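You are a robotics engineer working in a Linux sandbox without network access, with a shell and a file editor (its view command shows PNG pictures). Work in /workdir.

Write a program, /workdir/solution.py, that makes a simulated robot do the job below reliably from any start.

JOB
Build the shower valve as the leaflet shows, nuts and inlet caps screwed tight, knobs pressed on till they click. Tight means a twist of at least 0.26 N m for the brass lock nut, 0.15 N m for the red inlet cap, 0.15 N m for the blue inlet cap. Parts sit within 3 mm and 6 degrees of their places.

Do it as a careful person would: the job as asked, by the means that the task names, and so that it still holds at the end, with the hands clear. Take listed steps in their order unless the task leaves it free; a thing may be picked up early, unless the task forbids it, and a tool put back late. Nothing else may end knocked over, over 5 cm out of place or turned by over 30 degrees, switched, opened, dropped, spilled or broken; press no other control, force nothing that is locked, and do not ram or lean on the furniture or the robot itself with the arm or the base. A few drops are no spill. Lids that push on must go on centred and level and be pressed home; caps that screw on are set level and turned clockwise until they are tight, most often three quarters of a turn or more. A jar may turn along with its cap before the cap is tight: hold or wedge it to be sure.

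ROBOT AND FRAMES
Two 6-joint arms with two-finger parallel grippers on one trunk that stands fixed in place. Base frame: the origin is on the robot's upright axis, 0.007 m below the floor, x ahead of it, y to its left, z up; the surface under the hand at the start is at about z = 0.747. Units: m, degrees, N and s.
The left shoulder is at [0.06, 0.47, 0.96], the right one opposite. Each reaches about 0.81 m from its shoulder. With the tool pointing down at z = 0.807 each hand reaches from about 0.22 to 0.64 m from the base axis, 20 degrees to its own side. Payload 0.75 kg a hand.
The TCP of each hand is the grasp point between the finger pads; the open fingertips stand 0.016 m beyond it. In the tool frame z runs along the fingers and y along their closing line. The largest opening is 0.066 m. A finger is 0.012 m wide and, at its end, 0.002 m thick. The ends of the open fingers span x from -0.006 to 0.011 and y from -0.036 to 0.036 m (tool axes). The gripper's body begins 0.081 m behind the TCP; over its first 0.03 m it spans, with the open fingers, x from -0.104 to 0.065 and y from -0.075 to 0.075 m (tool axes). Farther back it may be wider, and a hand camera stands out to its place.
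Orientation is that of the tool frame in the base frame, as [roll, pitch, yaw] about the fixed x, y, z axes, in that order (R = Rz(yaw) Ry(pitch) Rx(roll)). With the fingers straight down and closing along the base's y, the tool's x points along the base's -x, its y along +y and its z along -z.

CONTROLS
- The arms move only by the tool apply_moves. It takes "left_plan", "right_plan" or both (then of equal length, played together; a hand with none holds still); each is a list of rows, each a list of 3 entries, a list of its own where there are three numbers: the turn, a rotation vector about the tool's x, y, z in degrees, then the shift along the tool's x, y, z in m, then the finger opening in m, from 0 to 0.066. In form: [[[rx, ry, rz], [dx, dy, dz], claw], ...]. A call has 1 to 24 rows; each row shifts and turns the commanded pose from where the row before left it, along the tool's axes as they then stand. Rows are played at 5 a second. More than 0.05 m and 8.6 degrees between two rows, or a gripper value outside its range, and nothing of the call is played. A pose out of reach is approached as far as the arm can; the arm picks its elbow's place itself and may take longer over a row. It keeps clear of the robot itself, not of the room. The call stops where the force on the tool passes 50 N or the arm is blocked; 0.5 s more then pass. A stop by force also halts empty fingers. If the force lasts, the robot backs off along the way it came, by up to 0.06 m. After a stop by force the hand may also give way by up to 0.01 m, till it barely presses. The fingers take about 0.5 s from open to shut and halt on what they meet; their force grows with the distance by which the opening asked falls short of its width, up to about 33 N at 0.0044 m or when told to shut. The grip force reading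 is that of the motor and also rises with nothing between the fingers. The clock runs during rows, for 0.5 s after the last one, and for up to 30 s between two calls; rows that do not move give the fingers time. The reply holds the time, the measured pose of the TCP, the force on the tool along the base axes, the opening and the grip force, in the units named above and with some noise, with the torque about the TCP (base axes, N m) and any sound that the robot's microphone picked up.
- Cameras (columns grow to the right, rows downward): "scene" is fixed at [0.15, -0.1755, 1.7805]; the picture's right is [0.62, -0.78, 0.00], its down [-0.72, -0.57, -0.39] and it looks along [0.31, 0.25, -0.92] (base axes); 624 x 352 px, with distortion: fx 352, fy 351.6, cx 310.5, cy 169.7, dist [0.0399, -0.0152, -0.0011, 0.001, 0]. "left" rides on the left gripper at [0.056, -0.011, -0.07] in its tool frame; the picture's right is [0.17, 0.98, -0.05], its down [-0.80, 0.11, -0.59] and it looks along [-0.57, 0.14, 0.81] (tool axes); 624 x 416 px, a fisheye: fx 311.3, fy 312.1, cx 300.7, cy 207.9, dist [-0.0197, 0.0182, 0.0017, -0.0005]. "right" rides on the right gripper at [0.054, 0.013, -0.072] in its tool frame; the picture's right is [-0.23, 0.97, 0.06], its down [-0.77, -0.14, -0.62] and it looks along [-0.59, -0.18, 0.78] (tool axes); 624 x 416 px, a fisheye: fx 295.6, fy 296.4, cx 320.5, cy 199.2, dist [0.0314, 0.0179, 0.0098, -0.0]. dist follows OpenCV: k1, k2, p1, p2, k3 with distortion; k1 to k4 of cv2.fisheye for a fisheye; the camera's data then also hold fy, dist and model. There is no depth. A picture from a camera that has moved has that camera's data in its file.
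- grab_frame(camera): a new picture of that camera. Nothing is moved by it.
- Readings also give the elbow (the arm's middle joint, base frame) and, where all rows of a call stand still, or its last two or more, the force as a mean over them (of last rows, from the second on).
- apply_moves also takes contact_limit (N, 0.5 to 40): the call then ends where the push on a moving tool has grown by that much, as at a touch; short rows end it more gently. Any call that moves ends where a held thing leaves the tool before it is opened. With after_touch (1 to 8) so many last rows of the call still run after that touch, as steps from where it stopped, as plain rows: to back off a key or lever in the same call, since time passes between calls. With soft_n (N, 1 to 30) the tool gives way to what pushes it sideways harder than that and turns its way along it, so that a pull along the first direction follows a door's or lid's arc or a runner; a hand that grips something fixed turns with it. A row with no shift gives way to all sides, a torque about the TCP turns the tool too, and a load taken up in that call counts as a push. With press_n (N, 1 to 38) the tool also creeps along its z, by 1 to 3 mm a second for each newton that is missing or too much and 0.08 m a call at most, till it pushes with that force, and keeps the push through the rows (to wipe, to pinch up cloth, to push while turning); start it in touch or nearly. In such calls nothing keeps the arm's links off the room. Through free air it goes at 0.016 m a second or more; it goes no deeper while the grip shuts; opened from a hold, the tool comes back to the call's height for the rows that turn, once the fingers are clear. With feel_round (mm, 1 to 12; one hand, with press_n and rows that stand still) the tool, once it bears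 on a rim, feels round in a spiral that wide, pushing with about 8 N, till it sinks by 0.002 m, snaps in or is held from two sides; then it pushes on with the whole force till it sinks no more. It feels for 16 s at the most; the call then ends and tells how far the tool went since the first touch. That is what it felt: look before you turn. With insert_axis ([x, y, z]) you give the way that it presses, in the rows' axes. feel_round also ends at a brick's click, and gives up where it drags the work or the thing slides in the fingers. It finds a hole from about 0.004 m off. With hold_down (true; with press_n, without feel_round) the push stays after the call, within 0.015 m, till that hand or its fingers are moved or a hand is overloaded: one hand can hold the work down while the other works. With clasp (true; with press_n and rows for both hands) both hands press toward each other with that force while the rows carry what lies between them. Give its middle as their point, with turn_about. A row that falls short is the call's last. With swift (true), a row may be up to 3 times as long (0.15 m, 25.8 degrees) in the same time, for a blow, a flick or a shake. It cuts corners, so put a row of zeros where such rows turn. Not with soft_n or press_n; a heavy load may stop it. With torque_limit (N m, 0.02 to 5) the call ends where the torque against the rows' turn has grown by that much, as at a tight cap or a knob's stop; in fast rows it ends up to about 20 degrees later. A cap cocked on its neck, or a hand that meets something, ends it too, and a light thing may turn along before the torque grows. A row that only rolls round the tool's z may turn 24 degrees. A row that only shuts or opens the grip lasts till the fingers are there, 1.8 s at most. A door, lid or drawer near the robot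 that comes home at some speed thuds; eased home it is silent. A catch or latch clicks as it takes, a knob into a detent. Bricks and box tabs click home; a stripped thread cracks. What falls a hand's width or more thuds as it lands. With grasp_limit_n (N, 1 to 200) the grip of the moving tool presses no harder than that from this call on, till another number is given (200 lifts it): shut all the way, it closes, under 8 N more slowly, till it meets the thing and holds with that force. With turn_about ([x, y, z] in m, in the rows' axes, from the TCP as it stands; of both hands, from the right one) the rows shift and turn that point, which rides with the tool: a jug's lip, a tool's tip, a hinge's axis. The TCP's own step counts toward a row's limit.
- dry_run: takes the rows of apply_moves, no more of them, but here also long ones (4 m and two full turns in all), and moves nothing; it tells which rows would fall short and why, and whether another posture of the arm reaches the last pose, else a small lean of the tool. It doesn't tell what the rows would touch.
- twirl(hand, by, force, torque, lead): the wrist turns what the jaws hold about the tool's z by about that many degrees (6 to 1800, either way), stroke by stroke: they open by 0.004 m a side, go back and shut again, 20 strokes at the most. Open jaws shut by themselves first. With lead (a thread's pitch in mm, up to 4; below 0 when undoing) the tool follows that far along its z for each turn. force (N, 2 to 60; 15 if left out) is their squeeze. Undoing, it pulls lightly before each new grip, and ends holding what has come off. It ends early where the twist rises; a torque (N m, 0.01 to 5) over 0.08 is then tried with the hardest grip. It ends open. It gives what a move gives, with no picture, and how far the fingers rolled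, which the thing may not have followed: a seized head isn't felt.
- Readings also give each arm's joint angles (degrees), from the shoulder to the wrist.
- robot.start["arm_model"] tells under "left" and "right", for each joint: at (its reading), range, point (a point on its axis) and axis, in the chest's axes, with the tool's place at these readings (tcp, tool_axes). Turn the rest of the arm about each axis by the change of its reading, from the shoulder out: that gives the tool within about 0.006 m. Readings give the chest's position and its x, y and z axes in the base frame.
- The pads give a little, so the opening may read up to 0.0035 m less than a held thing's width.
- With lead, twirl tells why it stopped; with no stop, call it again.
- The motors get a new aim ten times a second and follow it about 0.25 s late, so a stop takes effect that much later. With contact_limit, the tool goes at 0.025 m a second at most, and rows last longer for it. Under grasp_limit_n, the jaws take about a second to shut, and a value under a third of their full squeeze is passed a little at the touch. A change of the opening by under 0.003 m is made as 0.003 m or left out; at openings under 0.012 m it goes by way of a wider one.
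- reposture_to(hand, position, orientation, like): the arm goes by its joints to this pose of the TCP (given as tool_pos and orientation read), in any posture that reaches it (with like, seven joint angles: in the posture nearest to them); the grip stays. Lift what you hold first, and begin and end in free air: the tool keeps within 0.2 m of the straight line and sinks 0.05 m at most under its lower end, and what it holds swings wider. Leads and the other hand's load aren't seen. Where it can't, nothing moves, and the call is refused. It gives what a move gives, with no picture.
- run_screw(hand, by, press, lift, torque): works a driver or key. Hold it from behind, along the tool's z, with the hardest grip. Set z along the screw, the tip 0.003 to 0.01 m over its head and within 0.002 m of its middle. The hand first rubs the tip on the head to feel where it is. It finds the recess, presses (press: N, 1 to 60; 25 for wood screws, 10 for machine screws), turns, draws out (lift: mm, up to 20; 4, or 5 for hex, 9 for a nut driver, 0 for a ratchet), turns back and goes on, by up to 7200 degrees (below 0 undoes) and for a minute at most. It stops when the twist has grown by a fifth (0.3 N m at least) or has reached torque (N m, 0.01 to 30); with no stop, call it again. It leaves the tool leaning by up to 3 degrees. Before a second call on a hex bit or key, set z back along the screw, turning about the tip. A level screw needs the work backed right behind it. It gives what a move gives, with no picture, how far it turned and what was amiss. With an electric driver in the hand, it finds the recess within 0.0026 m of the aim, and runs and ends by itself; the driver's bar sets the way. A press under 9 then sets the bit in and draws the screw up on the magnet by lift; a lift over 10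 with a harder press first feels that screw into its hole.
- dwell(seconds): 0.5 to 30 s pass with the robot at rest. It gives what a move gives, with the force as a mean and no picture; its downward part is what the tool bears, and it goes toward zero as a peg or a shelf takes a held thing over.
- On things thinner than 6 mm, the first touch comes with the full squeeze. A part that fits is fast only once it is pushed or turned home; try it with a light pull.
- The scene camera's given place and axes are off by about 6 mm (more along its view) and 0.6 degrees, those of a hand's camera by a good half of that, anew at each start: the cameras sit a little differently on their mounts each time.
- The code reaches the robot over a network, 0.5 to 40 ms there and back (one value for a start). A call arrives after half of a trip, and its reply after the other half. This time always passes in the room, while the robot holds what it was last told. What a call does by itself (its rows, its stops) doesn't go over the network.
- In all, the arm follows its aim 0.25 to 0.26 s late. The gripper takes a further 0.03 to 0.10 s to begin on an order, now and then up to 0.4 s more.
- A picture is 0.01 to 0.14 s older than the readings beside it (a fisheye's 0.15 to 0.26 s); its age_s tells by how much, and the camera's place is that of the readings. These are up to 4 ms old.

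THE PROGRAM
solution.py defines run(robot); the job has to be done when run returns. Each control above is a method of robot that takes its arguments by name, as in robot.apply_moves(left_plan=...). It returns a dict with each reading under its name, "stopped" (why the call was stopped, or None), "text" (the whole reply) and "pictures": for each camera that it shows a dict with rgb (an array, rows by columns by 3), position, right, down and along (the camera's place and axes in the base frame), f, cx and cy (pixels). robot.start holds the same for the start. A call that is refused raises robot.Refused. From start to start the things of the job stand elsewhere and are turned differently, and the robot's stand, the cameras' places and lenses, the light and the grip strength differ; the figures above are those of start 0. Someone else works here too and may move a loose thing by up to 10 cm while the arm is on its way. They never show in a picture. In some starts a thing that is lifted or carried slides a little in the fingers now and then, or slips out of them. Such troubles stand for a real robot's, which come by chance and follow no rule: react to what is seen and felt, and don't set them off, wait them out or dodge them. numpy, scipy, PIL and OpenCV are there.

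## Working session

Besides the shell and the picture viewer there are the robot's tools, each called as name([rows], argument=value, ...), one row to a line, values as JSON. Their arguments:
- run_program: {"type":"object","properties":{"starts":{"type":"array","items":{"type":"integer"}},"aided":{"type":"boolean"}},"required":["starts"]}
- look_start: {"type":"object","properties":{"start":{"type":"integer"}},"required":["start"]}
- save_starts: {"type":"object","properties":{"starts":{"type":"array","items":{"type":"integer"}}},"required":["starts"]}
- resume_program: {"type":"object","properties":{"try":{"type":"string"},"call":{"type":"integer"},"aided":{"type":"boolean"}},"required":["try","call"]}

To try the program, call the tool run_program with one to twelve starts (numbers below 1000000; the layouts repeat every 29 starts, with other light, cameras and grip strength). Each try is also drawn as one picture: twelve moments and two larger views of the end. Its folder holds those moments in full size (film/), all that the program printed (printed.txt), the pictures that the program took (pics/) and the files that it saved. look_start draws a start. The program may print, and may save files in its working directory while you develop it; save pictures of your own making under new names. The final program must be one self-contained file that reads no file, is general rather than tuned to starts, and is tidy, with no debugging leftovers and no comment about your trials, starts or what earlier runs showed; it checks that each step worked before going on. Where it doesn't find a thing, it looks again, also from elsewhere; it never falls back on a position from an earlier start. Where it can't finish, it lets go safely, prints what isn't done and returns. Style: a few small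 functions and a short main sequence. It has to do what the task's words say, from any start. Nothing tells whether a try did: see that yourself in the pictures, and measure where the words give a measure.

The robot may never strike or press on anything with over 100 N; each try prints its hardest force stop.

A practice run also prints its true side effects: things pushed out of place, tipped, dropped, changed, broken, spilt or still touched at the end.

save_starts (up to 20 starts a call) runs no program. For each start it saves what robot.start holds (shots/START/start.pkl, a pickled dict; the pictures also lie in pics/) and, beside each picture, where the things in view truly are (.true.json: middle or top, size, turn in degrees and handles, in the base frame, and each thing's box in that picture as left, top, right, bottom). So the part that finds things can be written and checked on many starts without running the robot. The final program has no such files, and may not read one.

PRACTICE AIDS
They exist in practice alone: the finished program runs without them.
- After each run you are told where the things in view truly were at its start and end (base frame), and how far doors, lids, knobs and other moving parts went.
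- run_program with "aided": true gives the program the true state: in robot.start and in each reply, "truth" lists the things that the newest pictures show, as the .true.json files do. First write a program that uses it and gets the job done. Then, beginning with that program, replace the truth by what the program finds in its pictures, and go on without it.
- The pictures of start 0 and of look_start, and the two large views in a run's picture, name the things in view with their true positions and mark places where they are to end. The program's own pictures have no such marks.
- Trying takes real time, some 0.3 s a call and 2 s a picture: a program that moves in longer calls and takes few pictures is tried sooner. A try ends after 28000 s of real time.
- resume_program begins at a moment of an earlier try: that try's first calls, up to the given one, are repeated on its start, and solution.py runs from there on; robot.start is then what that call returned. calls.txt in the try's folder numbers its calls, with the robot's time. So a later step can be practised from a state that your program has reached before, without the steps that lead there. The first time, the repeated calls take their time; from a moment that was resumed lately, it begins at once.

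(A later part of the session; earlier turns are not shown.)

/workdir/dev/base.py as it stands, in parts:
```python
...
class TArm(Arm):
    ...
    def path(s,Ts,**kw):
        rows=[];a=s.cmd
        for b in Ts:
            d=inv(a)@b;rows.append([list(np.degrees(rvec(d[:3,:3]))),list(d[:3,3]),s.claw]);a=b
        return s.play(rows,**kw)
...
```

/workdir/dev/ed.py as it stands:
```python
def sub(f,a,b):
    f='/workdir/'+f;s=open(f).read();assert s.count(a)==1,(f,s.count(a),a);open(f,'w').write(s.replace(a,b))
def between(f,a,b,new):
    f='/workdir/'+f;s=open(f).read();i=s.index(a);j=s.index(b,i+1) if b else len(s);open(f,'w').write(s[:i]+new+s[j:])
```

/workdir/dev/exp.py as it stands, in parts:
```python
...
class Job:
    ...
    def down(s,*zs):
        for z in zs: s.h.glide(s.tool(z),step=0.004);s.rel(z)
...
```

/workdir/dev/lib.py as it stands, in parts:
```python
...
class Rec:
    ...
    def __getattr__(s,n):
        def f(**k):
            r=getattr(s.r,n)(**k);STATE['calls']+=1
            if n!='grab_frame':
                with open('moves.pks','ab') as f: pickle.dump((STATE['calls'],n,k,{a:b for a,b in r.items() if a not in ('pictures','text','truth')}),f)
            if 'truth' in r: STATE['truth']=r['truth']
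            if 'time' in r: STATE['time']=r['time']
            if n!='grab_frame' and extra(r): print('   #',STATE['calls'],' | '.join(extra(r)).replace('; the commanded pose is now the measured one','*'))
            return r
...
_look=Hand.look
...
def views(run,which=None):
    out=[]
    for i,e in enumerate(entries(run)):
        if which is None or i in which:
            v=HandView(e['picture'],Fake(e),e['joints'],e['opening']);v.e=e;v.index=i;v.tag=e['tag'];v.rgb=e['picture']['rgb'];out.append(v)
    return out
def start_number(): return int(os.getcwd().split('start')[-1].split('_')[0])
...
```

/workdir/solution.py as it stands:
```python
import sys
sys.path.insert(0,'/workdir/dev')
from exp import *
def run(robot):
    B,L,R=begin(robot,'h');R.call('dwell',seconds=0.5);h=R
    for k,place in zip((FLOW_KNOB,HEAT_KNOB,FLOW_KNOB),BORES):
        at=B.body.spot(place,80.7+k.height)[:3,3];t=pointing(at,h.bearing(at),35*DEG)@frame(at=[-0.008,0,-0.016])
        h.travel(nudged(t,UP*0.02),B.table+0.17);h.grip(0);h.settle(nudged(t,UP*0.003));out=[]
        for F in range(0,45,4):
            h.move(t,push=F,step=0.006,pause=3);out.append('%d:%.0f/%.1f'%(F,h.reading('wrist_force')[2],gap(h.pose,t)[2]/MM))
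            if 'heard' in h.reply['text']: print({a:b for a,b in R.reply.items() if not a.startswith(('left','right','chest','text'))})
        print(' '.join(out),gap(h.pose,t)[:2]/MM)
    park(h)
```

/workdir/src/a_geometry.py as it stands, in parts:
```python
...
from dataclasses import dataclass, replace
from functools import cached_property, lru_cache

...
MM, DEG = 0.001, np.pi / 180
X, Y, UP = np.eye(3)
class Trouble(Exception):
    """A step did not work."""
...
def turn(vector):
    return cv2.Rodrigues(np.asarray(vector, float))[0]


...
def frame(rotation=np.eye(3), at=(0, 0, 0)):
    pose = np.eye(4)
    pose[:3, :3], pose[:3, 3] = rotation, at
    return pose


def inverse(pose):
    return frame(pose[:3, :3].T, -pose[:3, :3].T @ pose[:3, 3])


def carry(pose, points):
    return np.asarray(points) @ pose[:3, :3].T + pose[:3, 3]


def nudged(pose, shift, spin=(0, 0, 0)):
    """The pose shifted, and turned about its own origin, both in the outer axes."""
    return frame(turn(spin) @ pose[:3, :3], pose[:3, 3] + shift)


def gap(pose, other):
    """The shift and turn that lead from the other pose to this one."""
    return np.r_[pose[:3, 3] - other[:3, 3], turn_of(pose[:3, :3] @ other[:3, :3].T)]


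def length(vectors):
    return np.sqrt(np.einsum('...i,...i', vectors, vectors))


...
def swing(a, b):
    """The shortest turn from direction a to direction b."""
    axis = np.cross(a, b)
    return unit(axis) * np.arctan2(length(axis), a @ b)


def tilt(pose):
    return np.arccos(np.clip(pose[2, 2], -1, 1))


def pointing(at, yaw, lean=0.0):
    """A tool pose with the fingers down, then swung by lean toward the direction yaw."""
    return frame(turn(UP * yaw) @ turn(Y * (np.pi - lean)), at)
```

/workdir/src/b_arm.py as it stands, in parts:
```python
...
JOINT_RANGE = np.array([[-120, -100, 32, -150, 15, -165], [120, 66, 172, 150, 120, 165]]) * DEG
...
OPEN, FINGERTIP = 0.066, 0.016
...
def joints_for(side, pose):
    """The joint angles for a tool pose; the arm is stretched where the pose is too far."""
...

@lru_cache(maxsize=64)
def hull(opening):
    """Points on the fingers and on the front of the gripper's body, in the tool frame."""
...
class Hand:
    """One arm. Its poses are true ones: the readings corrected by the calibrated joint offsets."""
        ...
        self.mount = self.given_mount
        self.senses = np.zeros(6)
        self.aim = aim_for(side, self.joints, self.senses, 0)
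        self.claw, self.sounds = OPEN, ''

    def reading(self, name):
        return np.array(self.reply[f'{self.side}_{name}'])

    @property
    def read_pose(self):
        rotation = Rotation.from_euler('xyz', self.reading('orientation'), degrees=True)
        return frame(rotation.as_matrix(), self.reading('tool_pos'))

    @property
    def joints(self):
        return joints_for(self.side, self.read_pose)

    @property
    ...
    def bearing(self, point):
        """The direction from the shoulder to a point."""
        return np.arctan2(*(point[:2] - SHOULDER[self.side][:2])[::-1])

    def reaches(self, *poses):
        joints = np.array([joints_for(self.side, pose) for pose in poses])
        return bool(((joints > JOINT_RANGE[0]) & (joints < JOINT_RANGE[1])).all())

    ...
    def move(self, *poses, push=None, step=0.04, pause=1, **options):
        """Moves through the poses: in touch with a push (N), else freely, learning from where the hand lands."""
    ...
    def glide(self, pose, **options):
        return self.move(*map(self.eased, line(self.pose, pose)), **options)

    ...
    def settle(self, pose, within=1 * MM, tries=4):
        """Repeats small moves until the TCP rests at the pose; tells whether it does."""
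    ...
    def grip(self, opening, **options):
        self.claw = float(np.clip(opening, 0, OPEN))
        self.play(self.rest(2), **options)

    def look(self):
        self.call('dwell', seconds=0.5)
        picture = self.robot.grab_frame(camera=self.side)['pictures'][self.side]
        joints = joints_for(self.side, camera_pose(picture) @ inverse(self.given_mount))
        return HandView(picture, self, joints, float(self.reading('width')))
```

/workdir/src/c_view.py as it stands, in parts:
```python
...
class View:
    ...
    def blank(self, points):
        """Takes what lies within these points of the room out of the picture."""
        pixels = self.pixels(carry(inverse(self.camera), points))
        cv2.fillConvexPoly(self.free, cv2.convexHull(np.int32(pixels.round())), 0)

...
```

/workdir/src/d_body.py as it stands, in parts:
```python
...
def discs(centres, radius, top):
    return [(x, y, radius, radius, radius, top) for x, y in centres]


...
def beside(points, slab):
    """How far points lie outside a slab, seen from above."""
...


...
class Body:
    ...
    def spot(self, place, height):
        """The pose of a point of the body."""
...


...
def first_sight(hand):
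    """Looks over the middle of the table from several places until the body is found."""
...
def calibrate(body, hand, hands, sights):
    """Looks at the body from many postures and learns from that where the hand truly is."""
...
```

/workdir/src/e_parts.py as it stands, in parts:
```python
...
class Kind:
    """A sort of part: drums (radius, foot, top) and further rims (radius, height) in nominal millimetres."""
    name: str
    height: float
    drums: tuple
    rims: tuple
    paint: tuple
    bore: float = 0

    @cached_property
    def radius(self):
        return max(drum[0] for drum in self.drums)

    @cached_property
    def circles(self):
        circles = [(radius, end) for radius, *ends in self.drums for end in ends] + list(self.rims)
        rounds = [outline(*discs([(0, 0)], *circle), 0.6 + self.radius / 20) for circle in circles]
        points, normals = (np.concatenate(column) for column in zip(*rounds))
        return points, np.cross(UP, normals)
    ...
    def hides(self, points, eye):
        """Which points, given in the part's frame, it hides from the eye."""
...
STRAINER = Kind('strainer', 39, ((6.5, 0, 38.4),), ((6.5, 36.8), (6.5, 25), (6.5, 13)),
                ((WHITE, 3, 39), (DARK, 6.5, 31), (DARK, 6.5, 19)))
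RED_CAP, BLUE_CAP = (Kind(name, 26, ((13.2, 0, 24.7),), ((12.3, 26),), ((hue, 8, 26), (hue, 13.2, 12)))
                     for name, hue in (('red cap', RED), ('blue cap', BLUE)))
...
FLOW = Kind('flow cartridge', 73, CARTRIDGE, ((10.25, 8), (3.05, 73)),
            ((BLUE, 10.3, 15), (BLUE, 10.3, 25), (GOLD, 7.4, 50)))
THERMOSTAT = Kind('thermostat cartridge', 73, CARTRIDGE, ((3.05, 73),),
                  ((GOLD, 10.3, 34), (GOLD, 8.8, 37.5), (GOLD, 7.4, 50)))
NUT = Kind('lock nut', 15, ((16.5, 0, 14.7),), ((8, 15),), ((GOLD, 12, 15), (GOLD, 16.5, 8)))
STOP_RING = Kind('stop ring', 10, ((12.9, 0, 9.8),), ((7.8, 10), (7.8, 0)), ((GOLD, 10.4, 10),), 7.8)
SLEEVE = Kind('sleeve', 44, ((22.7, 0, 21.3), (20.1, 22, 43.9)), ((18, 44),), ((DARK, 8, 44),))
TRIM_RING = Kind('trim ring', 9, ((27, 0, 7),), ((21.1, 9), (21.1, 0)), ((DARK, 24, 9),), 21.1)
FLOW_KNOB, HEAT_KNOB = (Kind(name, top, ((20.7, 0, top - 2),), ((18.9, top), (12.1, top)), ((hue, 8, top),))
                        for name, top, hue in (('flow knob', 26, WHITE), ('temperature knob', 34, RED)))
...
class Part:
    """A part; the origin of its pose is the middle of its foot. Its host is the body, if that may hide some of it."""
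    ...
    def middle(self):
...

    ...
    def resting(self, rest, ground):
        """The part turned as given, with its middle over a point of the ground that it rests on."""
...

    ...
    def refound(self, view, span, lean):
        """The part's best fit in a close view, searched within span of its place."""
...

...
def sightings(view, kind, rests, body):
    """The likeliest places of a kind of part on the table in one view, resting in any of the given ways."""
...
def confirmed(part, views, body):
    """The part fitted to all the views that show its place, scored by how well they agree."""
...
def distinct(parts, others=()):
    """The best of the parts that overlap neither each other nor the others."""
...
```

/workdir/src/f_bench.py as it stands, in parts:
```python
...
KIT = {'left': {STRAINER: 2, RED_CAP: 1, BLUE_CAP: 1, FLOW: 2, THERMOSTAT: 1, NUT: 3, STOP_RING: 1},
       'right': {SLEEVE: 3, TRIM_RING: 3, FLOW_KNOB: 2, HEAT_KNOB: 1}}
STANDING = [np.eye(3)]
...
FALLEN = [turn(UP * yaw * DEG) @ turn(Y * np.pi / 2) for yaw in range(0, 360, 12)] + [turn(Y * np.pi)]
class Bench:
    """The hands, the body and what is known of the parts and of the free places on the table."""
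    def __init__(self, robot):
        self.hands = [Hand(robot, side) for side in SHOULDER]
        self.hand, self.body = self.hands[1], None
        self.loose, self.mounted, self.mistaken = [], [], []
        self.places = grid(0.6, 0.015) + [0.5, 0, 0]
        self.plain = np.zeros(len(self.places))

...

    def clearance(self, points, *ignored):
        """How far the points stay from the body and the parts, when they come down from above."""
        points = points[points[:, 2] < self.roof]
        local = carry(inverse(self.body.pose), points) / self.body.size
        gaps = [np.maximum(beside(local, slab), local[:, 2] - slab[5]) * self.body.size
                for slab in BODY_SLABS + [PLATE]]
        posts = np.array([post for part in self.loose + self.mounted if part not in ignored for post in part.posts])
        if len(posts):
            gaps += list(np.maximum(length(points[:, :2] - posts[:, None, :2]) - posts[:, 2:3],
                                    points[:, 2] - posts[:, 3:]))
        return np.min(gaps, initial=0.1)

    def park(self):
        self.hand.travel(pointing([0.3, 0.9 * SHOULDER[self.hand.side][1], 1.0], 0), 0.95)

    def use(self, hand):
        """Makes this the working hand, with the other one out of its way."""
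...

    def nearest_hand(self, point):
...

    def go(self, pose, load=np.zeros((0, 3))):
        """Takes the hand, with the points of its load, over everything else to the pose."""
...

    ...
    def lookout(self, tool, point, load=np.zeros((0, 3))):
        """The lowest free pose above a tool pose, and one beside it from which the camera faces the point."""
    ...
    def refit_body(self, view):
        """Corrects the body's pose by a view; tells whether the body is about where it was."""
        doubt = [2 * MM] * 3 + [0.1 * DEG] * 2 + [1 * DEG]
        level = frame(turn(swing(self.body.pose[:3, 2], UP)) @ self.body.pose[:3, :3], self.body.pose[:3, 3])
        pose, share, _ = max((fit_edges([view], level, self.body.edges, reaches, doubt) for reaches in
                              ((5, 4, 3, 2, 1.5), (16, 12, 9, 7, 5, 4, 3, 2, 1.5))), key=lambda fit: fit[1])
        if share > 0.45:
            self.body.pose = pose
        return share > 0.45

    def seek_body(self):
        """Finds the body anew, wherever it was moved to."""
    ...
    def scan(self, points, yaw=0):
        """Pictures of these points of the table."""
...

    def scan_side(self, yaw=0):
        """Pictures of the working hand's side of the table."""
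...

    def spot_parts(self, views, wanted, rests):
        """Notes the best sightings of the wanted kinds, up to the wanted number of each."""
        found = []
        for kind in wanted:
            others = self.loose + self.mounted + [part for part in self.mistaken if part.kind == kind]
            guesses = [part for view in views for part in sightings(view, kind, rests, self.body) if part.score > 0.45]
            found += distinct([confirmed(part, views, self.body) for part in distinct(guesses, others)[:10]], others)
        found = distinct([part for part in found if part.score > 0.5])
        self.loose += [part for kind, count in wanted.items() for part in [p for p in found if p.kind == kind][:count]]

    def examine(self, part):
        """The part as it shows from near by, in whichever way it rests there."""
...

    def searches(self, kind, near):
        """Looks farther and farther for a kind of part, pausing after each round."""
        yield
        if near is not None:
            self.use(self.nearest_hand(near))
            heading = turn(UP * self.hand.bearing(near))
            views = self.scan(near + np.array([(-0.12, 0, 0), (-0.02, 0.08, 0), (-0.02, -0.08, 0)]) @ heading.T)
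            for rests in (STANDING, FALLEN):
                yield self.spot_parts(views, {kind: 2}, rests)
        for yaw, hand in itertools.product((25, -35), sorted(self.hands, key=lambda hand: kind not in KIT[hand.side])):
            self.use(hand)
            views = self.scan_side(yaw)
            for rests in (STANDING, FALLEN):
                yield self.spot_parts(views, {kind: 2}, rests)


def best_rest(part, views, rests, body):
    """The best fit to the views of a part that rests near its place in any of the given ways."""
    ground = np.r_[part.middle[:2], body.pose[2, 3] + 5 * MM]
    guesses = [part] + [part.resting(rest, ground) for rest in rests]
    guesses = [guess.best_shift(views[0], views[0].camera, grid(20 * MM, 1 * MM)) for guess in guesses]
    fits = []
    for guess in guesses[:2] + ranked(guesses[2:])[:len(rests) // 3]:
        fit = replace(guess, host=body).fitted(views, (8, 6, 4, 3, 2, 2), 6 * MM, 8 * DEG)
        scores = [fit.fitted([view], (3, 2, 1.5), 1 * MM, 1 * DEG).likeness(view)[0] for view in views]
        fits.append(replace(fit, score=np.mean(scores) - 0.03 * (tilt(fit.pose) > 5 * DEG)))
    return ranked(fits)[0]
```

View /workdir/tmp/a.png

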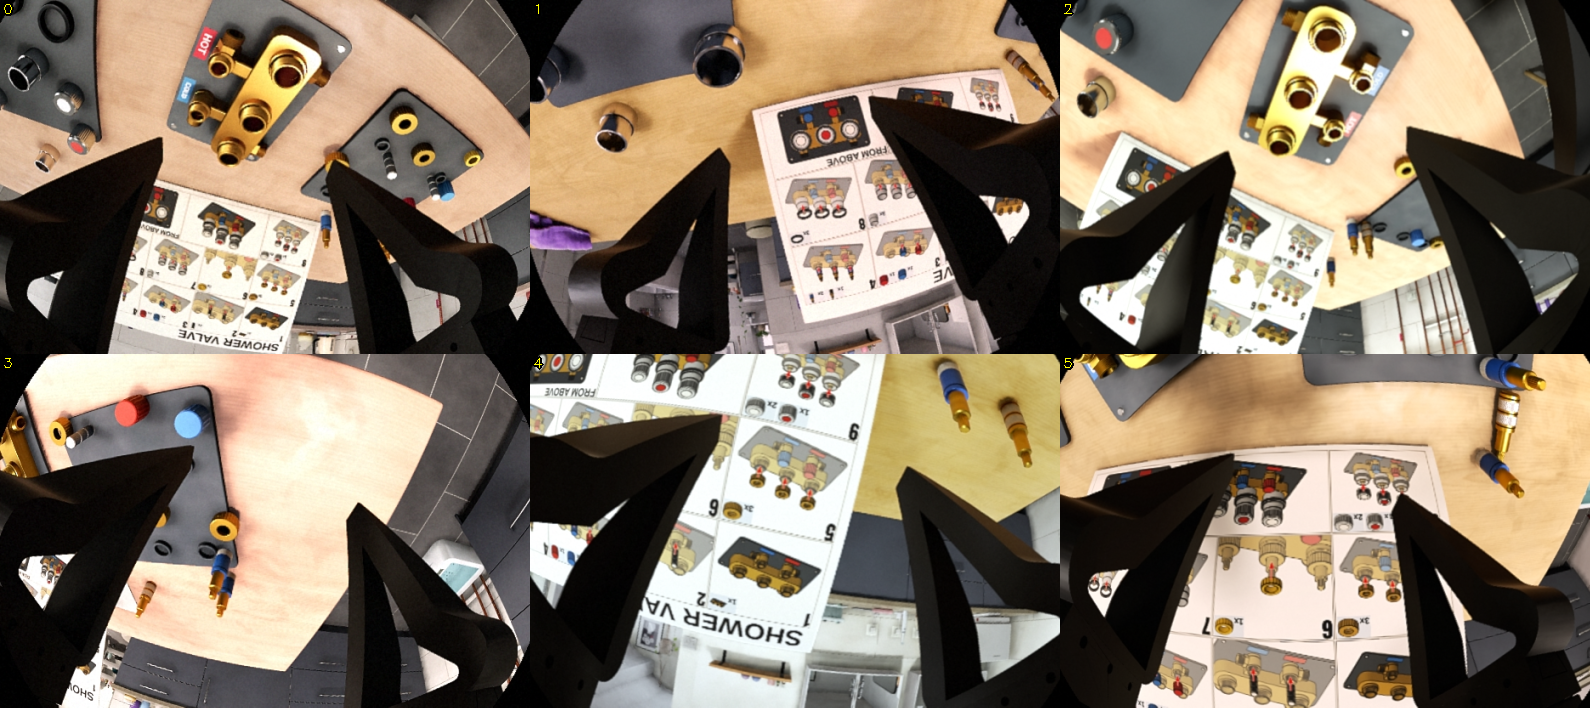

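```bash
cd /workdir; cat > src/g_handling.py <<'E'
# ---------------------------------------------------------------- handling

GRIP_HEIGHT = {STRAINER: 33, RED_CAP: 16, BLUE_CAP: 16, FLOW: 50, THERMOSTAT: 50, NUT: 8, STOP_RING: 5.5, SLEEVE: 34,
               TRIM_RING: 4, FLOW_KNOB: 14, HEAT_KNOB: 18}
LEANS = np.array(sorted(range(-176, 181, 4), key=abs)) * DEG


@dataclass(frozen=True)
class Grip:
    """How the fingers hold a part: turned round its axis, and leaning against it."""
    yaw: float
    lean: float

    def tool(self, part):
        place = frame(turn(swing(UP, part.pose[:3, 2])), part.at(GRIP_HEIGHT[part.kind]))
        pose = place @ pointing(np.zeros(3), self.yaw, self.lean)
        contact = np.array([np.clip(3 - 8 * pose[2, 0], 0, 7), 0, 13]) * MM
        return pose @ frame(at=-contact)


def grip_width(part):
    return 2 * part.size * min(radius for radius, foot, _ in part.kind.drums if foot < GRIP_HEIGHT[part.kind])


def grip_opening(part):
    return round(min(OPEN, grip_width(part) + 12 * MM), 3)


def grip_cost(bench, hand, part, grip, *ignored):
    """What speaks against a grip: being out of reach, near the joints' ends or other things, or having failed."""
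    pose = grip.tool(part)
    if pose[2, 2] > -0.5 or abs(pose[2, 1]) > 0.4 or not hand.reaches(pose, nudged(pose, UP * 0.045)):
        return np.inf
    shape = hull(grip_opening(part))
    points = carry(pose, shape)
    if (points[:, 2] - 0.15 * (FINGERTIP - shape[:, 2])).min() < part.skin[:, 2].min() - 4 * MM < bench.table + 0.015:
        return np.inf
    joints = joints_for(hand.side, pose)
    margins = np.minimum(joints - JOINT_RANGE[0], JOINT_RANGE[1] - joints) / DEG / [15, 15, 25, 15, 15, 15]
    room = bench.clearance(points, part, *ignored)
    failures = sum(length(gap(pose, failed) * np.repeat([30, 1.5], 3)) < 1 for failed in bench.failed_grips)
    return (np.sum(np.maximum(0, 1 - margins) ** 2) + 0.1 * abs(joints[[3, 5]]).sum() + 3 * abs(pose[2, 1])
            + 3 * max(0, 1 - room / (12 * MM)) ** 2 + failures)


@dataclass
class Leg:
    """One carry of a part: to where, by which hand, and with which grips it is taken and set down."""
    cost: float = np.inf
    goal: Part = None
    hand: Hand = None
    taking: Grip = None
    setting: Grip = None


def first_leg(bench, part, goal):
    """The start of the best way to a goal, if need be by stops that stand the part up or pass it to the other hand."""
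    @cache
    def best_grip(hand, at, lean):
        grips = [Grip(hand.bearing(at.middle) + yaw * DEG, lean) for yaw in range(-180, 180, 10)]
        return min(((grip_cost(bench, hand, at, grip, part), grip) for grip in grips), key=lambda pair: pair[0])

    @cache
    def leg(start, end):
        best = Leg()
        for lean, hand in itertools.product(LEANS, bench.hands):
            slants = [abs(abs(lean) - tilt(at.pose)) for at in (start, end)]
            cost = sum(slants) + 0.3 * (hand is not bench.hand)
            if max(slants) < 60 * DEG and cost < best.cost and cost + best_grip(hand, start, lean)[0] < best.cost:
                (first, taking), (last, setting) = (best_grip(hand, at, lean) for at in (start, end))
                best = min(best, Leg(cost + first + last, end, hand, taking, setting), key=lambda way: way.cost)
        return best

    def total(way):
        return sum(leg(*pair).cost + 2 for pair in itertools.pairwise(way))

    ways = [(part, goal)]
    if total(ways[0]) > 6:
        places = bench.free_places(part, goal)
        stands = [part.resting(np.eye(3), place) for place in places]
        ways += [(part, stand, goal) for stand in stands]
        if tilt(part.pose) > 45 * DEG and min(map(total, ways)) > 11:
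            ways += [(part, part.resting(rest, place), stand, goal)
                     for place, stand in zip(places, stands) for rest in FALLEN[:-1:7]]
    way = min(ways, key=total)
    if total(way) == np.inf:
        raise Trouble(f'the {part.kind.name} cannot be reached')
    return leg(*way[:2])


def approach(bench, part, grip):
    """Takes the open hand to just above a part on the table, and returns the part as it shows from there."""
    above, aside = bench.lookout(grip.tool(part), part.middle)
    bench.go(aside)
    seen = part.refound(bench.hand.look(), 8 * MM, 1 * DEG if tilt(part.pose) < 5 * DEG else 3 * DEG)
    if seen.score < 0.45:
        raise Trouble(f'the {part.kind.name} is no longer there')
    bench.hand.claw = grip_opening(part)
    bench.hand.settle(nudged(above, seen.middle - part.middle), 2 * MM, 2)
    return seen


class Load:
    """A part in the working hand."""

    def __init__(self, bench, part, grip):
        """Picks the part up."""
        self.bench, self.hand, self.grip = bench, bench.hand, grip
        self.origin = approach(bench, part, grip)
        above, tool = self.hand.pose, grip.tool(self.origin)
        self.hand.settle(tool)
        self.hand.grip(0)
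        if self.hand.reading('width') < 0.5 * grip_width(part):
            bench.failed_grips.append(tool)
            raise Trouble(f'the fingers have missed the {part.kind.name}')
        held = inverse(self.hand.pose) @ self.origin.pose
        held = nudged(held, 0, swing(held[:3, 2], held[:3, 2] * [1, 0, 1]))
        self.held = nudged(held, -Y * held[1, 3])
        bench.loose.remove(part)
        self.hand.glide(above, step=0.01)
        self.inspect(4 * MM)

    @property
    def part(self):
        return replace(self.origin, pose=self.hand.pose @ self.held, host=None)

    @property
    def points(self):
        return replace(self.origin, pose=self.held).skin

    def over(self, goal):
        return self.part.middle[2] - goal.middle[2]

    def tool_for(self, goal, rise):
        """The tool pose that holds the part so high over a goal."""
        tool = self.grip.tool(goal)
        tool = nudged(tool, 0, swing((tool @ self.held)[:3, 2], goal.pose[:3, 2]))
        return nudged(tool, goal.pose[:3, 3] + UP * rise - (tool @ self.held)[:3, 3])

    def check(self):
        if self.hand.reading('width') < 3 * MM:
            self.bench.loose.append(self.part)
            raise Trouble(f'the {self.origin.kind.name} has slipped out of the fingers')

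    def inspect(self, span):
        """Looks how the part sits in the fingers; returns the rest of the picture."""
        view = self.hand.look()
        self.check()
        seen = replace(self.part, pose=view.tool @ self.held).refound(view, span, 3 * DEG)
        if seen.score > 0.45:
            self.held = inverse(view.tool) @ seen.pose
        view.blank(seen.skin)
        return view

    def carry_to(self, goal, grip):
        """Takes the part to where the camera faces its goal, and looks."""
        self.grip = grip
        above, aside = self.bench.lookout(self.tool_for(goal, 0), goal.middle, self.points)
        self.bench.go(aside, self.points)
        view = self.inspect(6 * MM)
        self.hand.glide(above)
        return view

    def lower(self, goal, force, stir=0, clicks=False):
        """Lowers the part step by step; where it sticks, stirs it and pushes harder, up to the force."""
        push, self.hand.sounds = 0, ''
        while push <= force and self.over(goal) > -8 * MM and not (clicks and 'snap' in self.hand.sounds):
            before = self.over(goal)
            pose = self.tool_for(goal, before - 5 * MM)
            radius = min(stir, 1 * MM + push * 0.15 * MM) * (push > 0 and before > 3 * MM)
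            circle = [nudged(pose, radius * turn(UP * angle * DEG)[:, 0]) for angle in range(0, 361, 45) if radius]
            self.hand.move(*circle, pose, push=push, step=4 * MM, pause=2)
            self.check()
            if self.hand.reading('wrist_force')[2] > 40 or self.hand.reply['stopped']:
                break
            push = push + 5 if before - self.over(goal) < 1.5 * MM else max(0, push - 5)
        self.hand.move(self.hand.pose, push=0, step=6 * MM)

    def release(self):
        """Opens the fingers, lifts them clear and returns the part as it was left."""
        part = self.part
        self.bench.loose.append(part)
        self.hand.grip(grip_opening(part))
        self.hand.glide(nudged(self.hand.pose, UP * (part.skin[:, 2].max() + 0.03 - self.hand.pose[2, 3])), step=0.01)
        return part

    def set_down(self, goal, grip):
        self.carry_to(goal, grip)
        self.hand.settle(self.tool_for(goal, 14 * MM), 2 * MM)
        self.lower(goal, 0)
        self.release()


E
cat > src/h_build.py <<'E'
# ---------------------------------------------------------------- the valve

@dataclass(frozen=True)
class Seat:
    """Where a part belongs: the heights of its foot (mm) on entering and at rest, and what makes it fast."""
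    kind: Kind
    place: tuple
    entry: float
    height: float
    force: float
    twist: float = 0
    clicks: bool = False

    def goal(self, body):
        return Part(self.kind, body.spot(self.place, self.height), body.size, host=body)


LEAFLET = ([Seat(STRAINER, place, INLET_TOP, 13.5, 10) for place in INLETS]
           + [Seat(kind, place, 52.5, 35, 10, twist=0.35) for kind, place in zip((RED_CAP, BLUE_CAP), INLETS)]
           + [Seat(kind, place, BORE_TOP, 19, 25) for kind, place in zip((FLOW, THERMOSTAT, FLOW), BORES)]
           + [Seat(NUT, place, 80, 52, 10, twist=0.5) for place in BORES]
           + [Seat(STOP_RING, BORES[1], 92, 62.4, 20)]
           + [Seat(SLEEVE, place, 72, 34.4, 20) for place in BORES]
           + [Seat(TRIM_RING, place, 78, 56, 25) for place in BORES]
           + [Seat(kind, place, 92, 79.5, 30, clicks=True)
              for kind, place in zip((FLOW_KNOB, HEAT_KNOB, FLOW_KNOB), BORES)])
PITCH = 1.5 * MM


def insert(bench, load, seat, grip):
    """Sets a held part on its seat and pushes it home; tells whether it went home."""
    if not bench.refit_body(load.carry_to(seat.goal(bench.body), grip)):
        bench.seek_body()
        bench.refit_body(load.carry_to(seat.goal(bench.body), grip))
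    rise = (seat.entry + 6 - seat.height) * bench.body.size
    for _ in range(3):
        load.hand.settle(load.tool_for(seat.goal(bench.body), rise), 2 * MM, 2)
        bench.refit_body(load.inspect(3 * MM))
        goal = seat.goal(bench.body)
        load.hand.settle(load.tool_for(goal, rise - 2 * MM))
        load.lower(goal, seat.force, 3.5 * MM, seat.clicks)
        if 'snap' in load.hand.sounds if seat.clicks else abs(load.over(goal)) < 3.5 * MM:
            return True
    return False


def look_at_seat(bench, goal, grip):
    """Looks closely at the body and at a part on it; returns that part as seen, and a free pose above it."""
    above, aside = bench.lookout(grip.tool(goal), goal.middle)
    on_body = inverse(bench.body.pose) @ goal.pose
    bench.hand.claw = OPEN
    bench.go(aside)
    view = bench.hand.look()
    bench.refit_body(view)
    return replace(goal, pose=bench.body.pose @ on_body).refound(view, 5 * MM, 2 * DEG), above


def stroke(bench, hand, part, lean):
    """The longest clockwise run of free grips round a part."""
    grips = [Grip(hand.bearing(part.middle) + yaw * DEG, lean) for yaw in range(150, -151, -5)]
    runs = itertools.groupby(grips, lambda grip: grip_cost(bench, hand, part, grip) < 1.6)
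    return max((list(run) for free, run in runs if free), key=len, default=[])


def tighten(bench, seat):
    """Screws a part down stroke by stroke until its twist is reached."""
    part = seat.goal(bench.body)
    part = replace(part, pose=nudged(part.pose, -UP * 3 * MM))
    hand, grips = max(((hand, stroke(bench, hand, part, lean * DEG)) for hand in bench.hands for lean in range(0, 56, 5)),
                      key=lambda way: min(len(way[1]), 30) * (1.2 if way[0] is bench.hand else 1) - 20 * (way[1] and way[1][0].lean or 0))
    if len(grips) < 4:
        raise Trouble(f'there is no room to turn the {seat.kind.name}')
    bench.use(hand)
    _, above = look_at_seat(bench, seat.goal(bench.body), grips[len(grips) // 2])
    part, hand.claw = seat.goal(bench.body), grip_opening(part)
    hand.glide(above)
    hand.settle(grips[len(grips) // 2].tool(part), 2 * MM)
    at, turned = len(grips) // 2, 0
    while turned < 1500:
        hand.move(*[grip.tool(part) for grip in grips[at::-1]])
        hand.settle(grips[0].tool(part))
        hand.grip(0)
        at, twist = 0, 0
        while at < len(grips) - 1 and twist < seat.twist:
            ahead = grips[at + 1:at + (5 if twist < 0.15 else 2)]
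            part = replace(part, pose=nudged(part.pose, -UP * PITCH * len(ahead) / 72))
            hand.move(*[grip.tool(part) for grip in ahead], push=3, pause=2)
            at, turned, twist = at + len(ahead), turned + 5 * len(ahead), hand.reading('moment')[2]
            note('twist', hand, part, turned, ahead[-1])
        hand.move(hand.pose, push=0)
        hand.grip(grip_opening(part))
        if twist >= seat.twist:
            hand.glide(nudged(hand.pose, UP * 0.05), step=0.01)
            return
    raise Trouble(f'the {seat.kind.name} does not get tight')


def place(bench, seat):
    """Brings a part one leg nearer to its seat; tells whether it now sits there."""
    goal = seat.goal(bench.body)
    part = bench.locate(seat.kind, goal.middle)
    leg = first_leg(bench, part, goal)
    bench.use(leg.hand)
    load = Load(bench, part, leg.taking)
    if leg.goal is not goal:
        load.set_down(leg.goal, leg.setting)
        return False
    if not insert(bench, load, seat, leg.setting):
        bench.failed_grips.append(leg.setting.tool(goal))
        load.set_down(load.origin, leg.taking)
        raise Trouble(f'the {seat.kind.name} does not go home')
    part = load.release()
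    seen, _ = look_at_seat(bench, seat.goal(bench.body), leg.setting)
    if seen.score < 0.4 or length(seen.middle - seat.goal(bench.body).middle) > 5 * MM:
        raise Trouble(f'the {seat.kind.name} does not sit right')
    bench.loose.remove(part)
    return True


def mount(bench, seat):
    for _ in range(6):
        try:
            if place(bench, seat):
                break
        except Trouble as trouble:
            print(f'Trying again: {trouble}.')
            bench.hand.grip(OPEN)
    else:
        raise Trouble(f'the {seat.kind.name} is not in place')
    if seat.twist:
        tighten(bench, seat)
    for radius, _, top in seat.kind.drums:
        bench.body.slabs += discs([seat.place], radius, seat.height + top - 4 * bool(seat.twist))


E
cd dev; python - <<'E'
from ed import *
sub('src/a_geometry.py','import cached_property, lru_cache','import cache, cached_property')
sub('src/b_arm.py','@lru_cache(maxsize=64)','@cache')
sub('src/e_parts.py',"""    @property
    def skin""","""    @cached_property
    def skin""")
sub('src/f_bench.py',"self.loose, self.mounted, self.mistaken = [], [], []","self.loose, self.missing, self.failed_grips = [], [], []")
between('src/f_bench.py','    def clearance','    def park','''    def clearance(self, points, *ignored):
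        """How far the points, coming down from above, stay from all but the ignored parts and their seats."""
        def counts(centre):
            return all(length(centre[:2] - part.middle[:2]) > 5 * MM for part in ignored)

        points = points[points[:, 2] < self.roof]
        local = carry(inverse(self.body.pose), points) / self.body.size
        slabs = [slab for slab in self.body.slabs if counts(self.body.spot(slab[:2], 0)[:3, 3])]
        slabs = np.array([PLATE, BLOCK] + slabs).T[..., None]
        gaps = [np.maximum(beside(local, slabs), local[:, 2] - slabs[5]) * self.body.size]
        posts = np.array([post for part in self.loose if counts(part.middle) for post in part.posts])
        if len(posts):
            gaps += [np.maximum(length(points[:, :2] - posts[:, None, :2]) - posts[:, 2:3], points[:, 2] - posts[:, 3:])]
        return np.concatenate(gaps).min(initial=0.1)

''')
sub('src/f_bench.py',"""            others = self.loose + self.mounted + [part for part in self.mistaken if part.kind == kind]
            guesses = [part for view in views for part in sightings(view, kind, rests, self.body) if part.score > 0.45]
""","""            others = self.loose + [part for part in self.missing if part.kind == kind and part.score < 0]
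            guesses = [part for view in views for part in sightings(view, kind, rests, self.body)
                       if part.score > 0.45 and not self.body.hides([part.middle], part.middle + UP)[0]]
""")
between('src/f_bench.py','    def searches','def best_rest','''    def searches(self, kind):
        """Looks farther and farther for a kind of part, pausing after each round."""
        yield
        for gone in [part for part in self.missing if part.kind == kind][::-1]:
            self.use(self.nearest_hand(gone.middle))
            heading = turn(UP * self.hand.bearing(gone.middle))
            views = self.scan(gone.middle + np.array([(-0.12, 0, 0), (-0.02, 0.08, 0), (-0.02, -0.08, 0)]) @ heading.T)
            for rests in (STANDING, FALLEN):
                yield self.spot_parts(views, {kind: 2}, rests)
        for yaw, hand in itertools.product((25, -35), sorted(self.hands, key=lambda hand: kind not in KIT[hand.side])):
            self.use(hand)
            views = self.scan_side(yaw)
            for rests in (STANDING, FALLEN):
                yield self.spot_parts(views, {kind: 2}, rests)

    def locate(self, kind, goal):
        """A loose part of this kind, as it shows just now."""
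        for _ in self.searches(kind):
            for part in sorted(self.loose, key=lambda part: length(part.middle - goal)):
                if part.kind == kind:
                    seen = self.examine(part)
                    self.loose.remove(part)
                    if seen.score > 0.58:
                        self.loose.append(seen)
                        return seen
                    self.missing.append(part)
        raise Trouble(f'no {kind.name} is found')

    def survey(self):
        """Finds the body, calibrates both hands on it, and notes the parts and the free places between them."""
        sights = []
        for count, hand in enumerate(self.hands, 1):
            self.use(hand)
            self.body = self.body or first_sight(hand)
            calibrate(self.body, hand, self.hands[:count], sights)
            self.spot_parts(self.scan_side(), KIT[hand.side], STANDING)
        known = [part.middle for part in self.loose] + list(carry(self.body.pose, self.body.points * self.body.size))
        border = cv2.convexHull(np.float32(known)[:, :2].copy())
        inside = [cv2.pointPolygonTest(border, tuple(place[:2]), False) > 0 for place in self.places]
        self.places, self.plain = self.places[inside], self.plain[inside]

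    def free_places(self, part, goal):
        """Some places with room to set a part down on its way to the goal."""
        room, found = np.hypot(part.kind.radius, part.kind.height / 3) * part.size + 6 * MM, []
        places = self.places[self.plain > room] + UP * (self.table + 3 * MM)
        for place in sorted(places, key=lambda place: length(place - part.middle) + 1.5 * length(place - goal.middle)):
            if self.clearance(place[None], part) > room + 10 * MM and all(length(place - old) > 0.04 for old in found):
                found.append(place)
        return found[:10]


''')
E
cat > /workdir/src/z_main.py <<'E'
def run(robot):
    bench, undone = Bench(robot), list(LEAFLET)
    try:
        bench.survey()
        while undone:
            mount(bench, undone[0])
            undone.pop(0)
    except Trouble as trouble:
        print(f'Stopped: {trouble}. Not done:', ', '.join(seat.kind.name for seat in undone))
    bench.park()
E
cat /workdir/runs/014_start3/solution.py
```

```text
import sys
sys.path.insert(0,'/workdir/dev')
from exp import *
def survey(h,body):
    s=1 if h.side=='left' else -1
    for ahead,aside in ((-0.14,0.2),(0,0.2),(0.14,0.22),(0.14,0.42),(0,0.42),(-0.14,0.42)):
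        at=np.array([max(body.pose[0,3]+ahead,0.25),s*aside,body.pose[2,3]+0.19])
        h.move(next(filter(h.reaches,[pointing(at,h.bearing(at)/2,l*DEG) for l in range(0,60,4)])));h.look('survey')
def run(robot):
    robot=Rec(robot)
    L,R=hands=Hand(robot,'left'),Hand(robot,'right')
    park(R)
    body=first_sight(L);sights=[]
    calibrate(body,L,hands,sights);n=len(sights)
    survey(L,body)
    park(L)
    calibrate(body,R,hands,sights)
    survey(R,body)
    park(R)
    pickle.dump(dict(body=(body.pose,body.size),hands=[(h.offsets,h.mount,h.given_mount) for h in hands],sights=[(v.index,s,w) for v,s,w in sights]),open(f'/workdir/tmp/cal{start_number()}.pkl','wb'))
    print(n,len(sights))
```

```bash
cd /workdir/dev; python - <<'E'
from ed import *
sub('src/f_bench.py',"""            others = self.loose + [part for part in self.missing if part.kind == kind and part.score < 0]
""","")
sub('src/f_bench.py',"""            found += distinct([confirmed(part, views, self.body) for part in distinct(guesses, others)[:10]], others)
        found = distinct([part for part in found if part.score > 0.5])
        self.loose += [part for kind""","""            found += [confirmed(part, views, self.body) for part in distinct(guesses, self.loose)[:10]]
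        found = distinct([part for part in found if part.score > 0.5], self.loose)
        self.loose[:0] = [part for kind""")
between('src/f_bench.py','    def locate','        known = [part','''    def locate(self, kind):
        """A loose part of this kind, as it shows just now; the one that was handled or found last comes first."""
        for _ in self.searches(kind):
            for part in [part for part in self.loose if part.kind == kind][:1]:
                seen = self.examine(part)
                self.loose.remove(part)
                if seen.score > 0.58:
                    self.loose.insert(0, seen)
                    return seen
                self.missing.append(part)
        raise Trouble(f'no {kind.name} is found')

    def survey(self):
        """Finds the body, calibrates both hands on it, and notes the parts and the free places between them."""
        sights, views = [], {}
        for count, hand in enumerate(self.hands, 1):
            self.use(hand)
            self.body = self.body or first_sight(hand)
            calibrate(self.body, hand, self.hands[:count], sights)
            views[hand.side] = self.scan_side()
        for side in KIT:
            self.spot_parts(views[side], KIT[side], STANDING)
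''')
sub('src/g_handling.py',"self.bench.loose.append(self.part)","self.bench.loose.insert(0, self.part)")
sub('src/g_handling.py',"self.bench.loose.append(part)","self.bench.loose.insert(0, part)")
sub('src/h_build.py',"            note('twist', hand, part, turned, ahead[-1])\n","")
sub('src/h_build.py',"bench.locate(seat.kind, goal.middle)","bench.locate(seat.kind)")
E
cat > wrap.py <<'E'
"""development only: runs the real program with logging"""
import lib,traceback,functools,copy
from lib import *
U=np.array([MM,MM,MM,DEG,DEG,DEG])
exec(compile(open('/workdir/src/z_main.py').read(),'z_main','exec'),lib.__dict__)
def say(*a,end='\n'):
    with open('dev.txt','a') as f: print(*a,file=f,end=end)
def r1(x): return ','.join('%.1f'%v for v in np.atleast_1d(x))
def dump(name,e):
    with open(name+'.pks','ab') as f: pickle.dump(e,f)
def around(owner,name):
    def deco(w):
        old=getattr(owner,name)
        setattr(owner,name,lambda *a,**k:w(old,*a,**k))
    return deco
def call(s,n):
    if n.startswith('__'): raise AttributeError(n)
    def f(**k):
        r=getattr(s.r,n)(**k);STATE['calls']+=1
        if n!='grab_frame': dump('moves',(STATE['calls'],n,k,{a:b for a,b in r.items() if a not in ('pictures','text','truth')}))
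        if 'truth' in r: STATE['truth']=r['truth']
        if 'time' in r: STATE['time']=r['time']
        if n!='grab_frame' and (r.get('stopped') or r.get('heard')): say('   !#%d'%STATE['calls'],r.get('stopped') or '',r.get('heard') or '')
        return r
    return f
Rec.__getattr__=call
def look(self):
    v=lib._look(self);v.index=STATE['calls']
    dump('log',dict(picture={k:x for k,x in v.picture.items() if k!='rgb'},side=self.side,joints=v.joints,opening=v.opening,offsets=self.offsets,mount=self.mount,given_mount=self.given_mount,tag=sys._getframe(1).f_code.co_name,truth=STATE.get('truth'),call=STATE['calls']))
    return v
Hand.look=look
@around(Part,'refound')
def _(old,p,v,span,lean):
    q=old(p,v,span,lean);who=sys._getframe(2).f_code.co_name
    dump('fits',dict(call=v.index,who=who,span=span,guess=p,fit=q))
    say('  %s #%d'%(who[:4],v.index),r1((q.middle-p.middle)/MM),'t',r1(tilt(q.pose)/DEG),'s %.2f'%q.score,'w',r1(v.opening/MM));return q
@around(lib,'fit_edges')
def _(old,*a):
    r=old(*a);STATE['share']=max(STATE.get('share',0),r[1]);return r
@around(Bench,'refit_body')
def _(old,B,v):
    b=B.body.pose;STATE['share']=0;ok=old(B,v);dump('bodies',dict(call=v.index,before=b,body=B.body))
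    say('      body',r1((gap(B.body.pose,b)/U)[[0,1,2,5]]),'%.2f'%STATE['share'],'' if ok else 'FAILED');return ok
@around(Bench,'examine')
def _(old,B,p):
    q=old(B,p);dump('fits',dict(call=STATE['calls'],who='examine',guess=p,fit=q))
    say('  exam #%d'%STATE['calls'],r1((q.middle-p.middle)/MM),'t',r1(tilt(q.pose)/DEG),'s %.2f'%q.score,'at',r1(q.middle[:2]/MM),'low',r1((q.skin[:,2].min()-B.table)/MM));return q
@around(Bench,'spot_parts')
def _(old,B,V,wanted,rests):
    n=len(B.loose);old(B,V,wanted,rests);say('  spot #%d'%STATE['calls'],len(rests),[(p.kind.name[:6],round(float(p.score),2)) for p in B.loose[:len(B.loose)-n]])
@around(lib,'first_leg')
def _(old,B,p,goal):
    t=time.process_time();l=old(B,p,goal);h=l.hand;d=lambda x:length((x.middle-SHOULDER[h.side])[:2])
    say('  leg',h.side,'cost %.1f'%l.cost,'lean',round(l.taking.lean/DEG),'yaws',round((l.taking.yaw-h.bearing(p.middle))/DEG),round((l.setting.yaw-h.bearing(l.goal.middle))/DEG),'dist %.2f %.2f'%(d(p),d(l.goal)),'' if l.goal is goal else 'STOP '+r1(l.goal.middle/MM),'cpu %.1f'%(time.process_time()-t));return l
@around(Hand,'settle')
def _(old,h,pose,*a):
    ok=old(h,pose,*a)
    if not ok and not a: say('      unsettled #%d'%STATE['calls'],r1(gap(h.pose,pose)[:3]/MM),'Fz',h.reading('wrist_force')[2])
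    return ok
@around(Hand,'move')
def _(old,h,*a,**k):
    r=old(h,*a,**k)
    if STATE.get('watch') and k.get('push') is not None: say(STATE['watch'](h,a,k),end=' ')
    return r
@around(Load,'lower')
def _(old,l,goal,*a):
    STATE['watch']=lambda h,a,k:'%d:%s/%d'%(k['push'],r1((l.part.pose-goal.pose)[:3,3]/MM),h.reading('wrist_force')[2])
    say('  lower #%d'%STATE['calls'],end=' ')
    try: return old(l,goal,*a)
    finally: STATE['watch']=None;say()
@around(lib,'tighten')
def _(old,B,seat):
    STATE['watch']=lambda h,a,k:'%d:%.2f'%(5*len(a),h.reading('moment')[2]) if k['push'] else '|w%.1f f%d l%d|'%(h.reading('width')/MM,h.reading('wrist_force')[2],180-tilt(h.pose)/DEG)
    save(B,seat,'t')
    try: return old(B,seat)
    finally: STATE['watch']=None;say()
def save(B,seat,tag=''):
    Hand.__getstate__=lambda h:{k:v for k,v in h.__dict__.items() if k not in ('robot','reply')}
    i=LEAFLET.index(seat);pickle.dump((STATE['calls'],B),open(f'state{i}{tag}.pks','wb'))
    say('%d%s %s #%d t %d cpu %d'%(i,tag,seat.kind.name,STATE['calls'],STATE.get('time',0),time.process_time()))
@around(lib,'mount')
def _(old,B,seat):
    save(B,seat);return old(B,seat)
def both(*a): say('!!',*a);print(*a)
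lib.print=both
def full(robot):
    try: lib.run(Rec(robot))
    except Exception: say(traceback.format_exc());raise
    say('end #%d t %d cpu %d'%(STATE['calls'],STATE['time'],time.process_time()))
def restore(robot,run,name):
    STATE['calls'],B=pickle.load(open(f'/workdir/runs/{run}_start{start_number()}/state{name}.pks','rb'));robot=Rec(robot)
    K={k.name:k for s in KIT.values() for k in s}
    for p in B.loose+B.missing: p.kind=K[p.kind.name]
    for h in B.hands: h.robot,h.reply=robot,robot.start
    return B
E
python - <<'E'
from ed import *
sub('dev/lib.py',"""        if which is None or i in which:
""","""        if which is None or e['call'] in which:
            if 'rgb' not in e['picture']: e['picture']['rgb']=cv2.imread(f"/workdir/runs/{run}/pics/{e['call']:03d}_{e['side']}.png")[...,::-1]
""")
E
cat > /workdir/solution.py <<'E'
import sys
sys.path.insert(0,'/workdir/dev')
import wrap
def run(robot):
    wrap.full(robot)
E
cp /workdir/solution.py full.py; python -c "import wrap"; grep -n grab /workdir/runs/014_start3/calls.txt | head -3; grep -n grab /workdir/runs/026_start0/calls.txt | sed -n 36,40p; ls /workdir/runs/026_start0/pics | wc -l;  grep -c grab /workdir/runs/026_start0/calls.txt; ls /workdir/runs/022_start0/pics | wc -l;  grep -c grab /workdir/runs/022_start0/calls.txt
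```

```text
4:4 6.5 s grab_frame
7:7 9.3 s grab_frame
10:10 12.2 s grab_frame
110:110 138.3 s grab_frame
113:113 140.9 s grab_frame
117:117 146.3 s grab_frame
120:120 152.7 s grab_frame
123:123 157.0 s grab_frame
186
130
36
79
```

```bash
cd /workdir/dev; python - <<'E'
from ed import *
sub('dev/lib.py',"""cv2.imread(f"/workdir/runs/{run}/pics/{e['call']:03d}_{e['side']}.png")[...,::-1]""","""cv2.imread(f"/workdir/runs/{run}/seen/{e['call']}.webp")""")
sub('dev/wrap.py',"v.index=STATE['calls']\n","v.index=STATE['calls'];os.makedirs('seen',exist_ok=True);cv2.imwrite(f'seen/{v.index}.bmp',np.ascontiguousarray(v.picture['rgb']))\n")
sub('dev/lib.py','.webp','.bmp')
E
```

```text
(no output)
```

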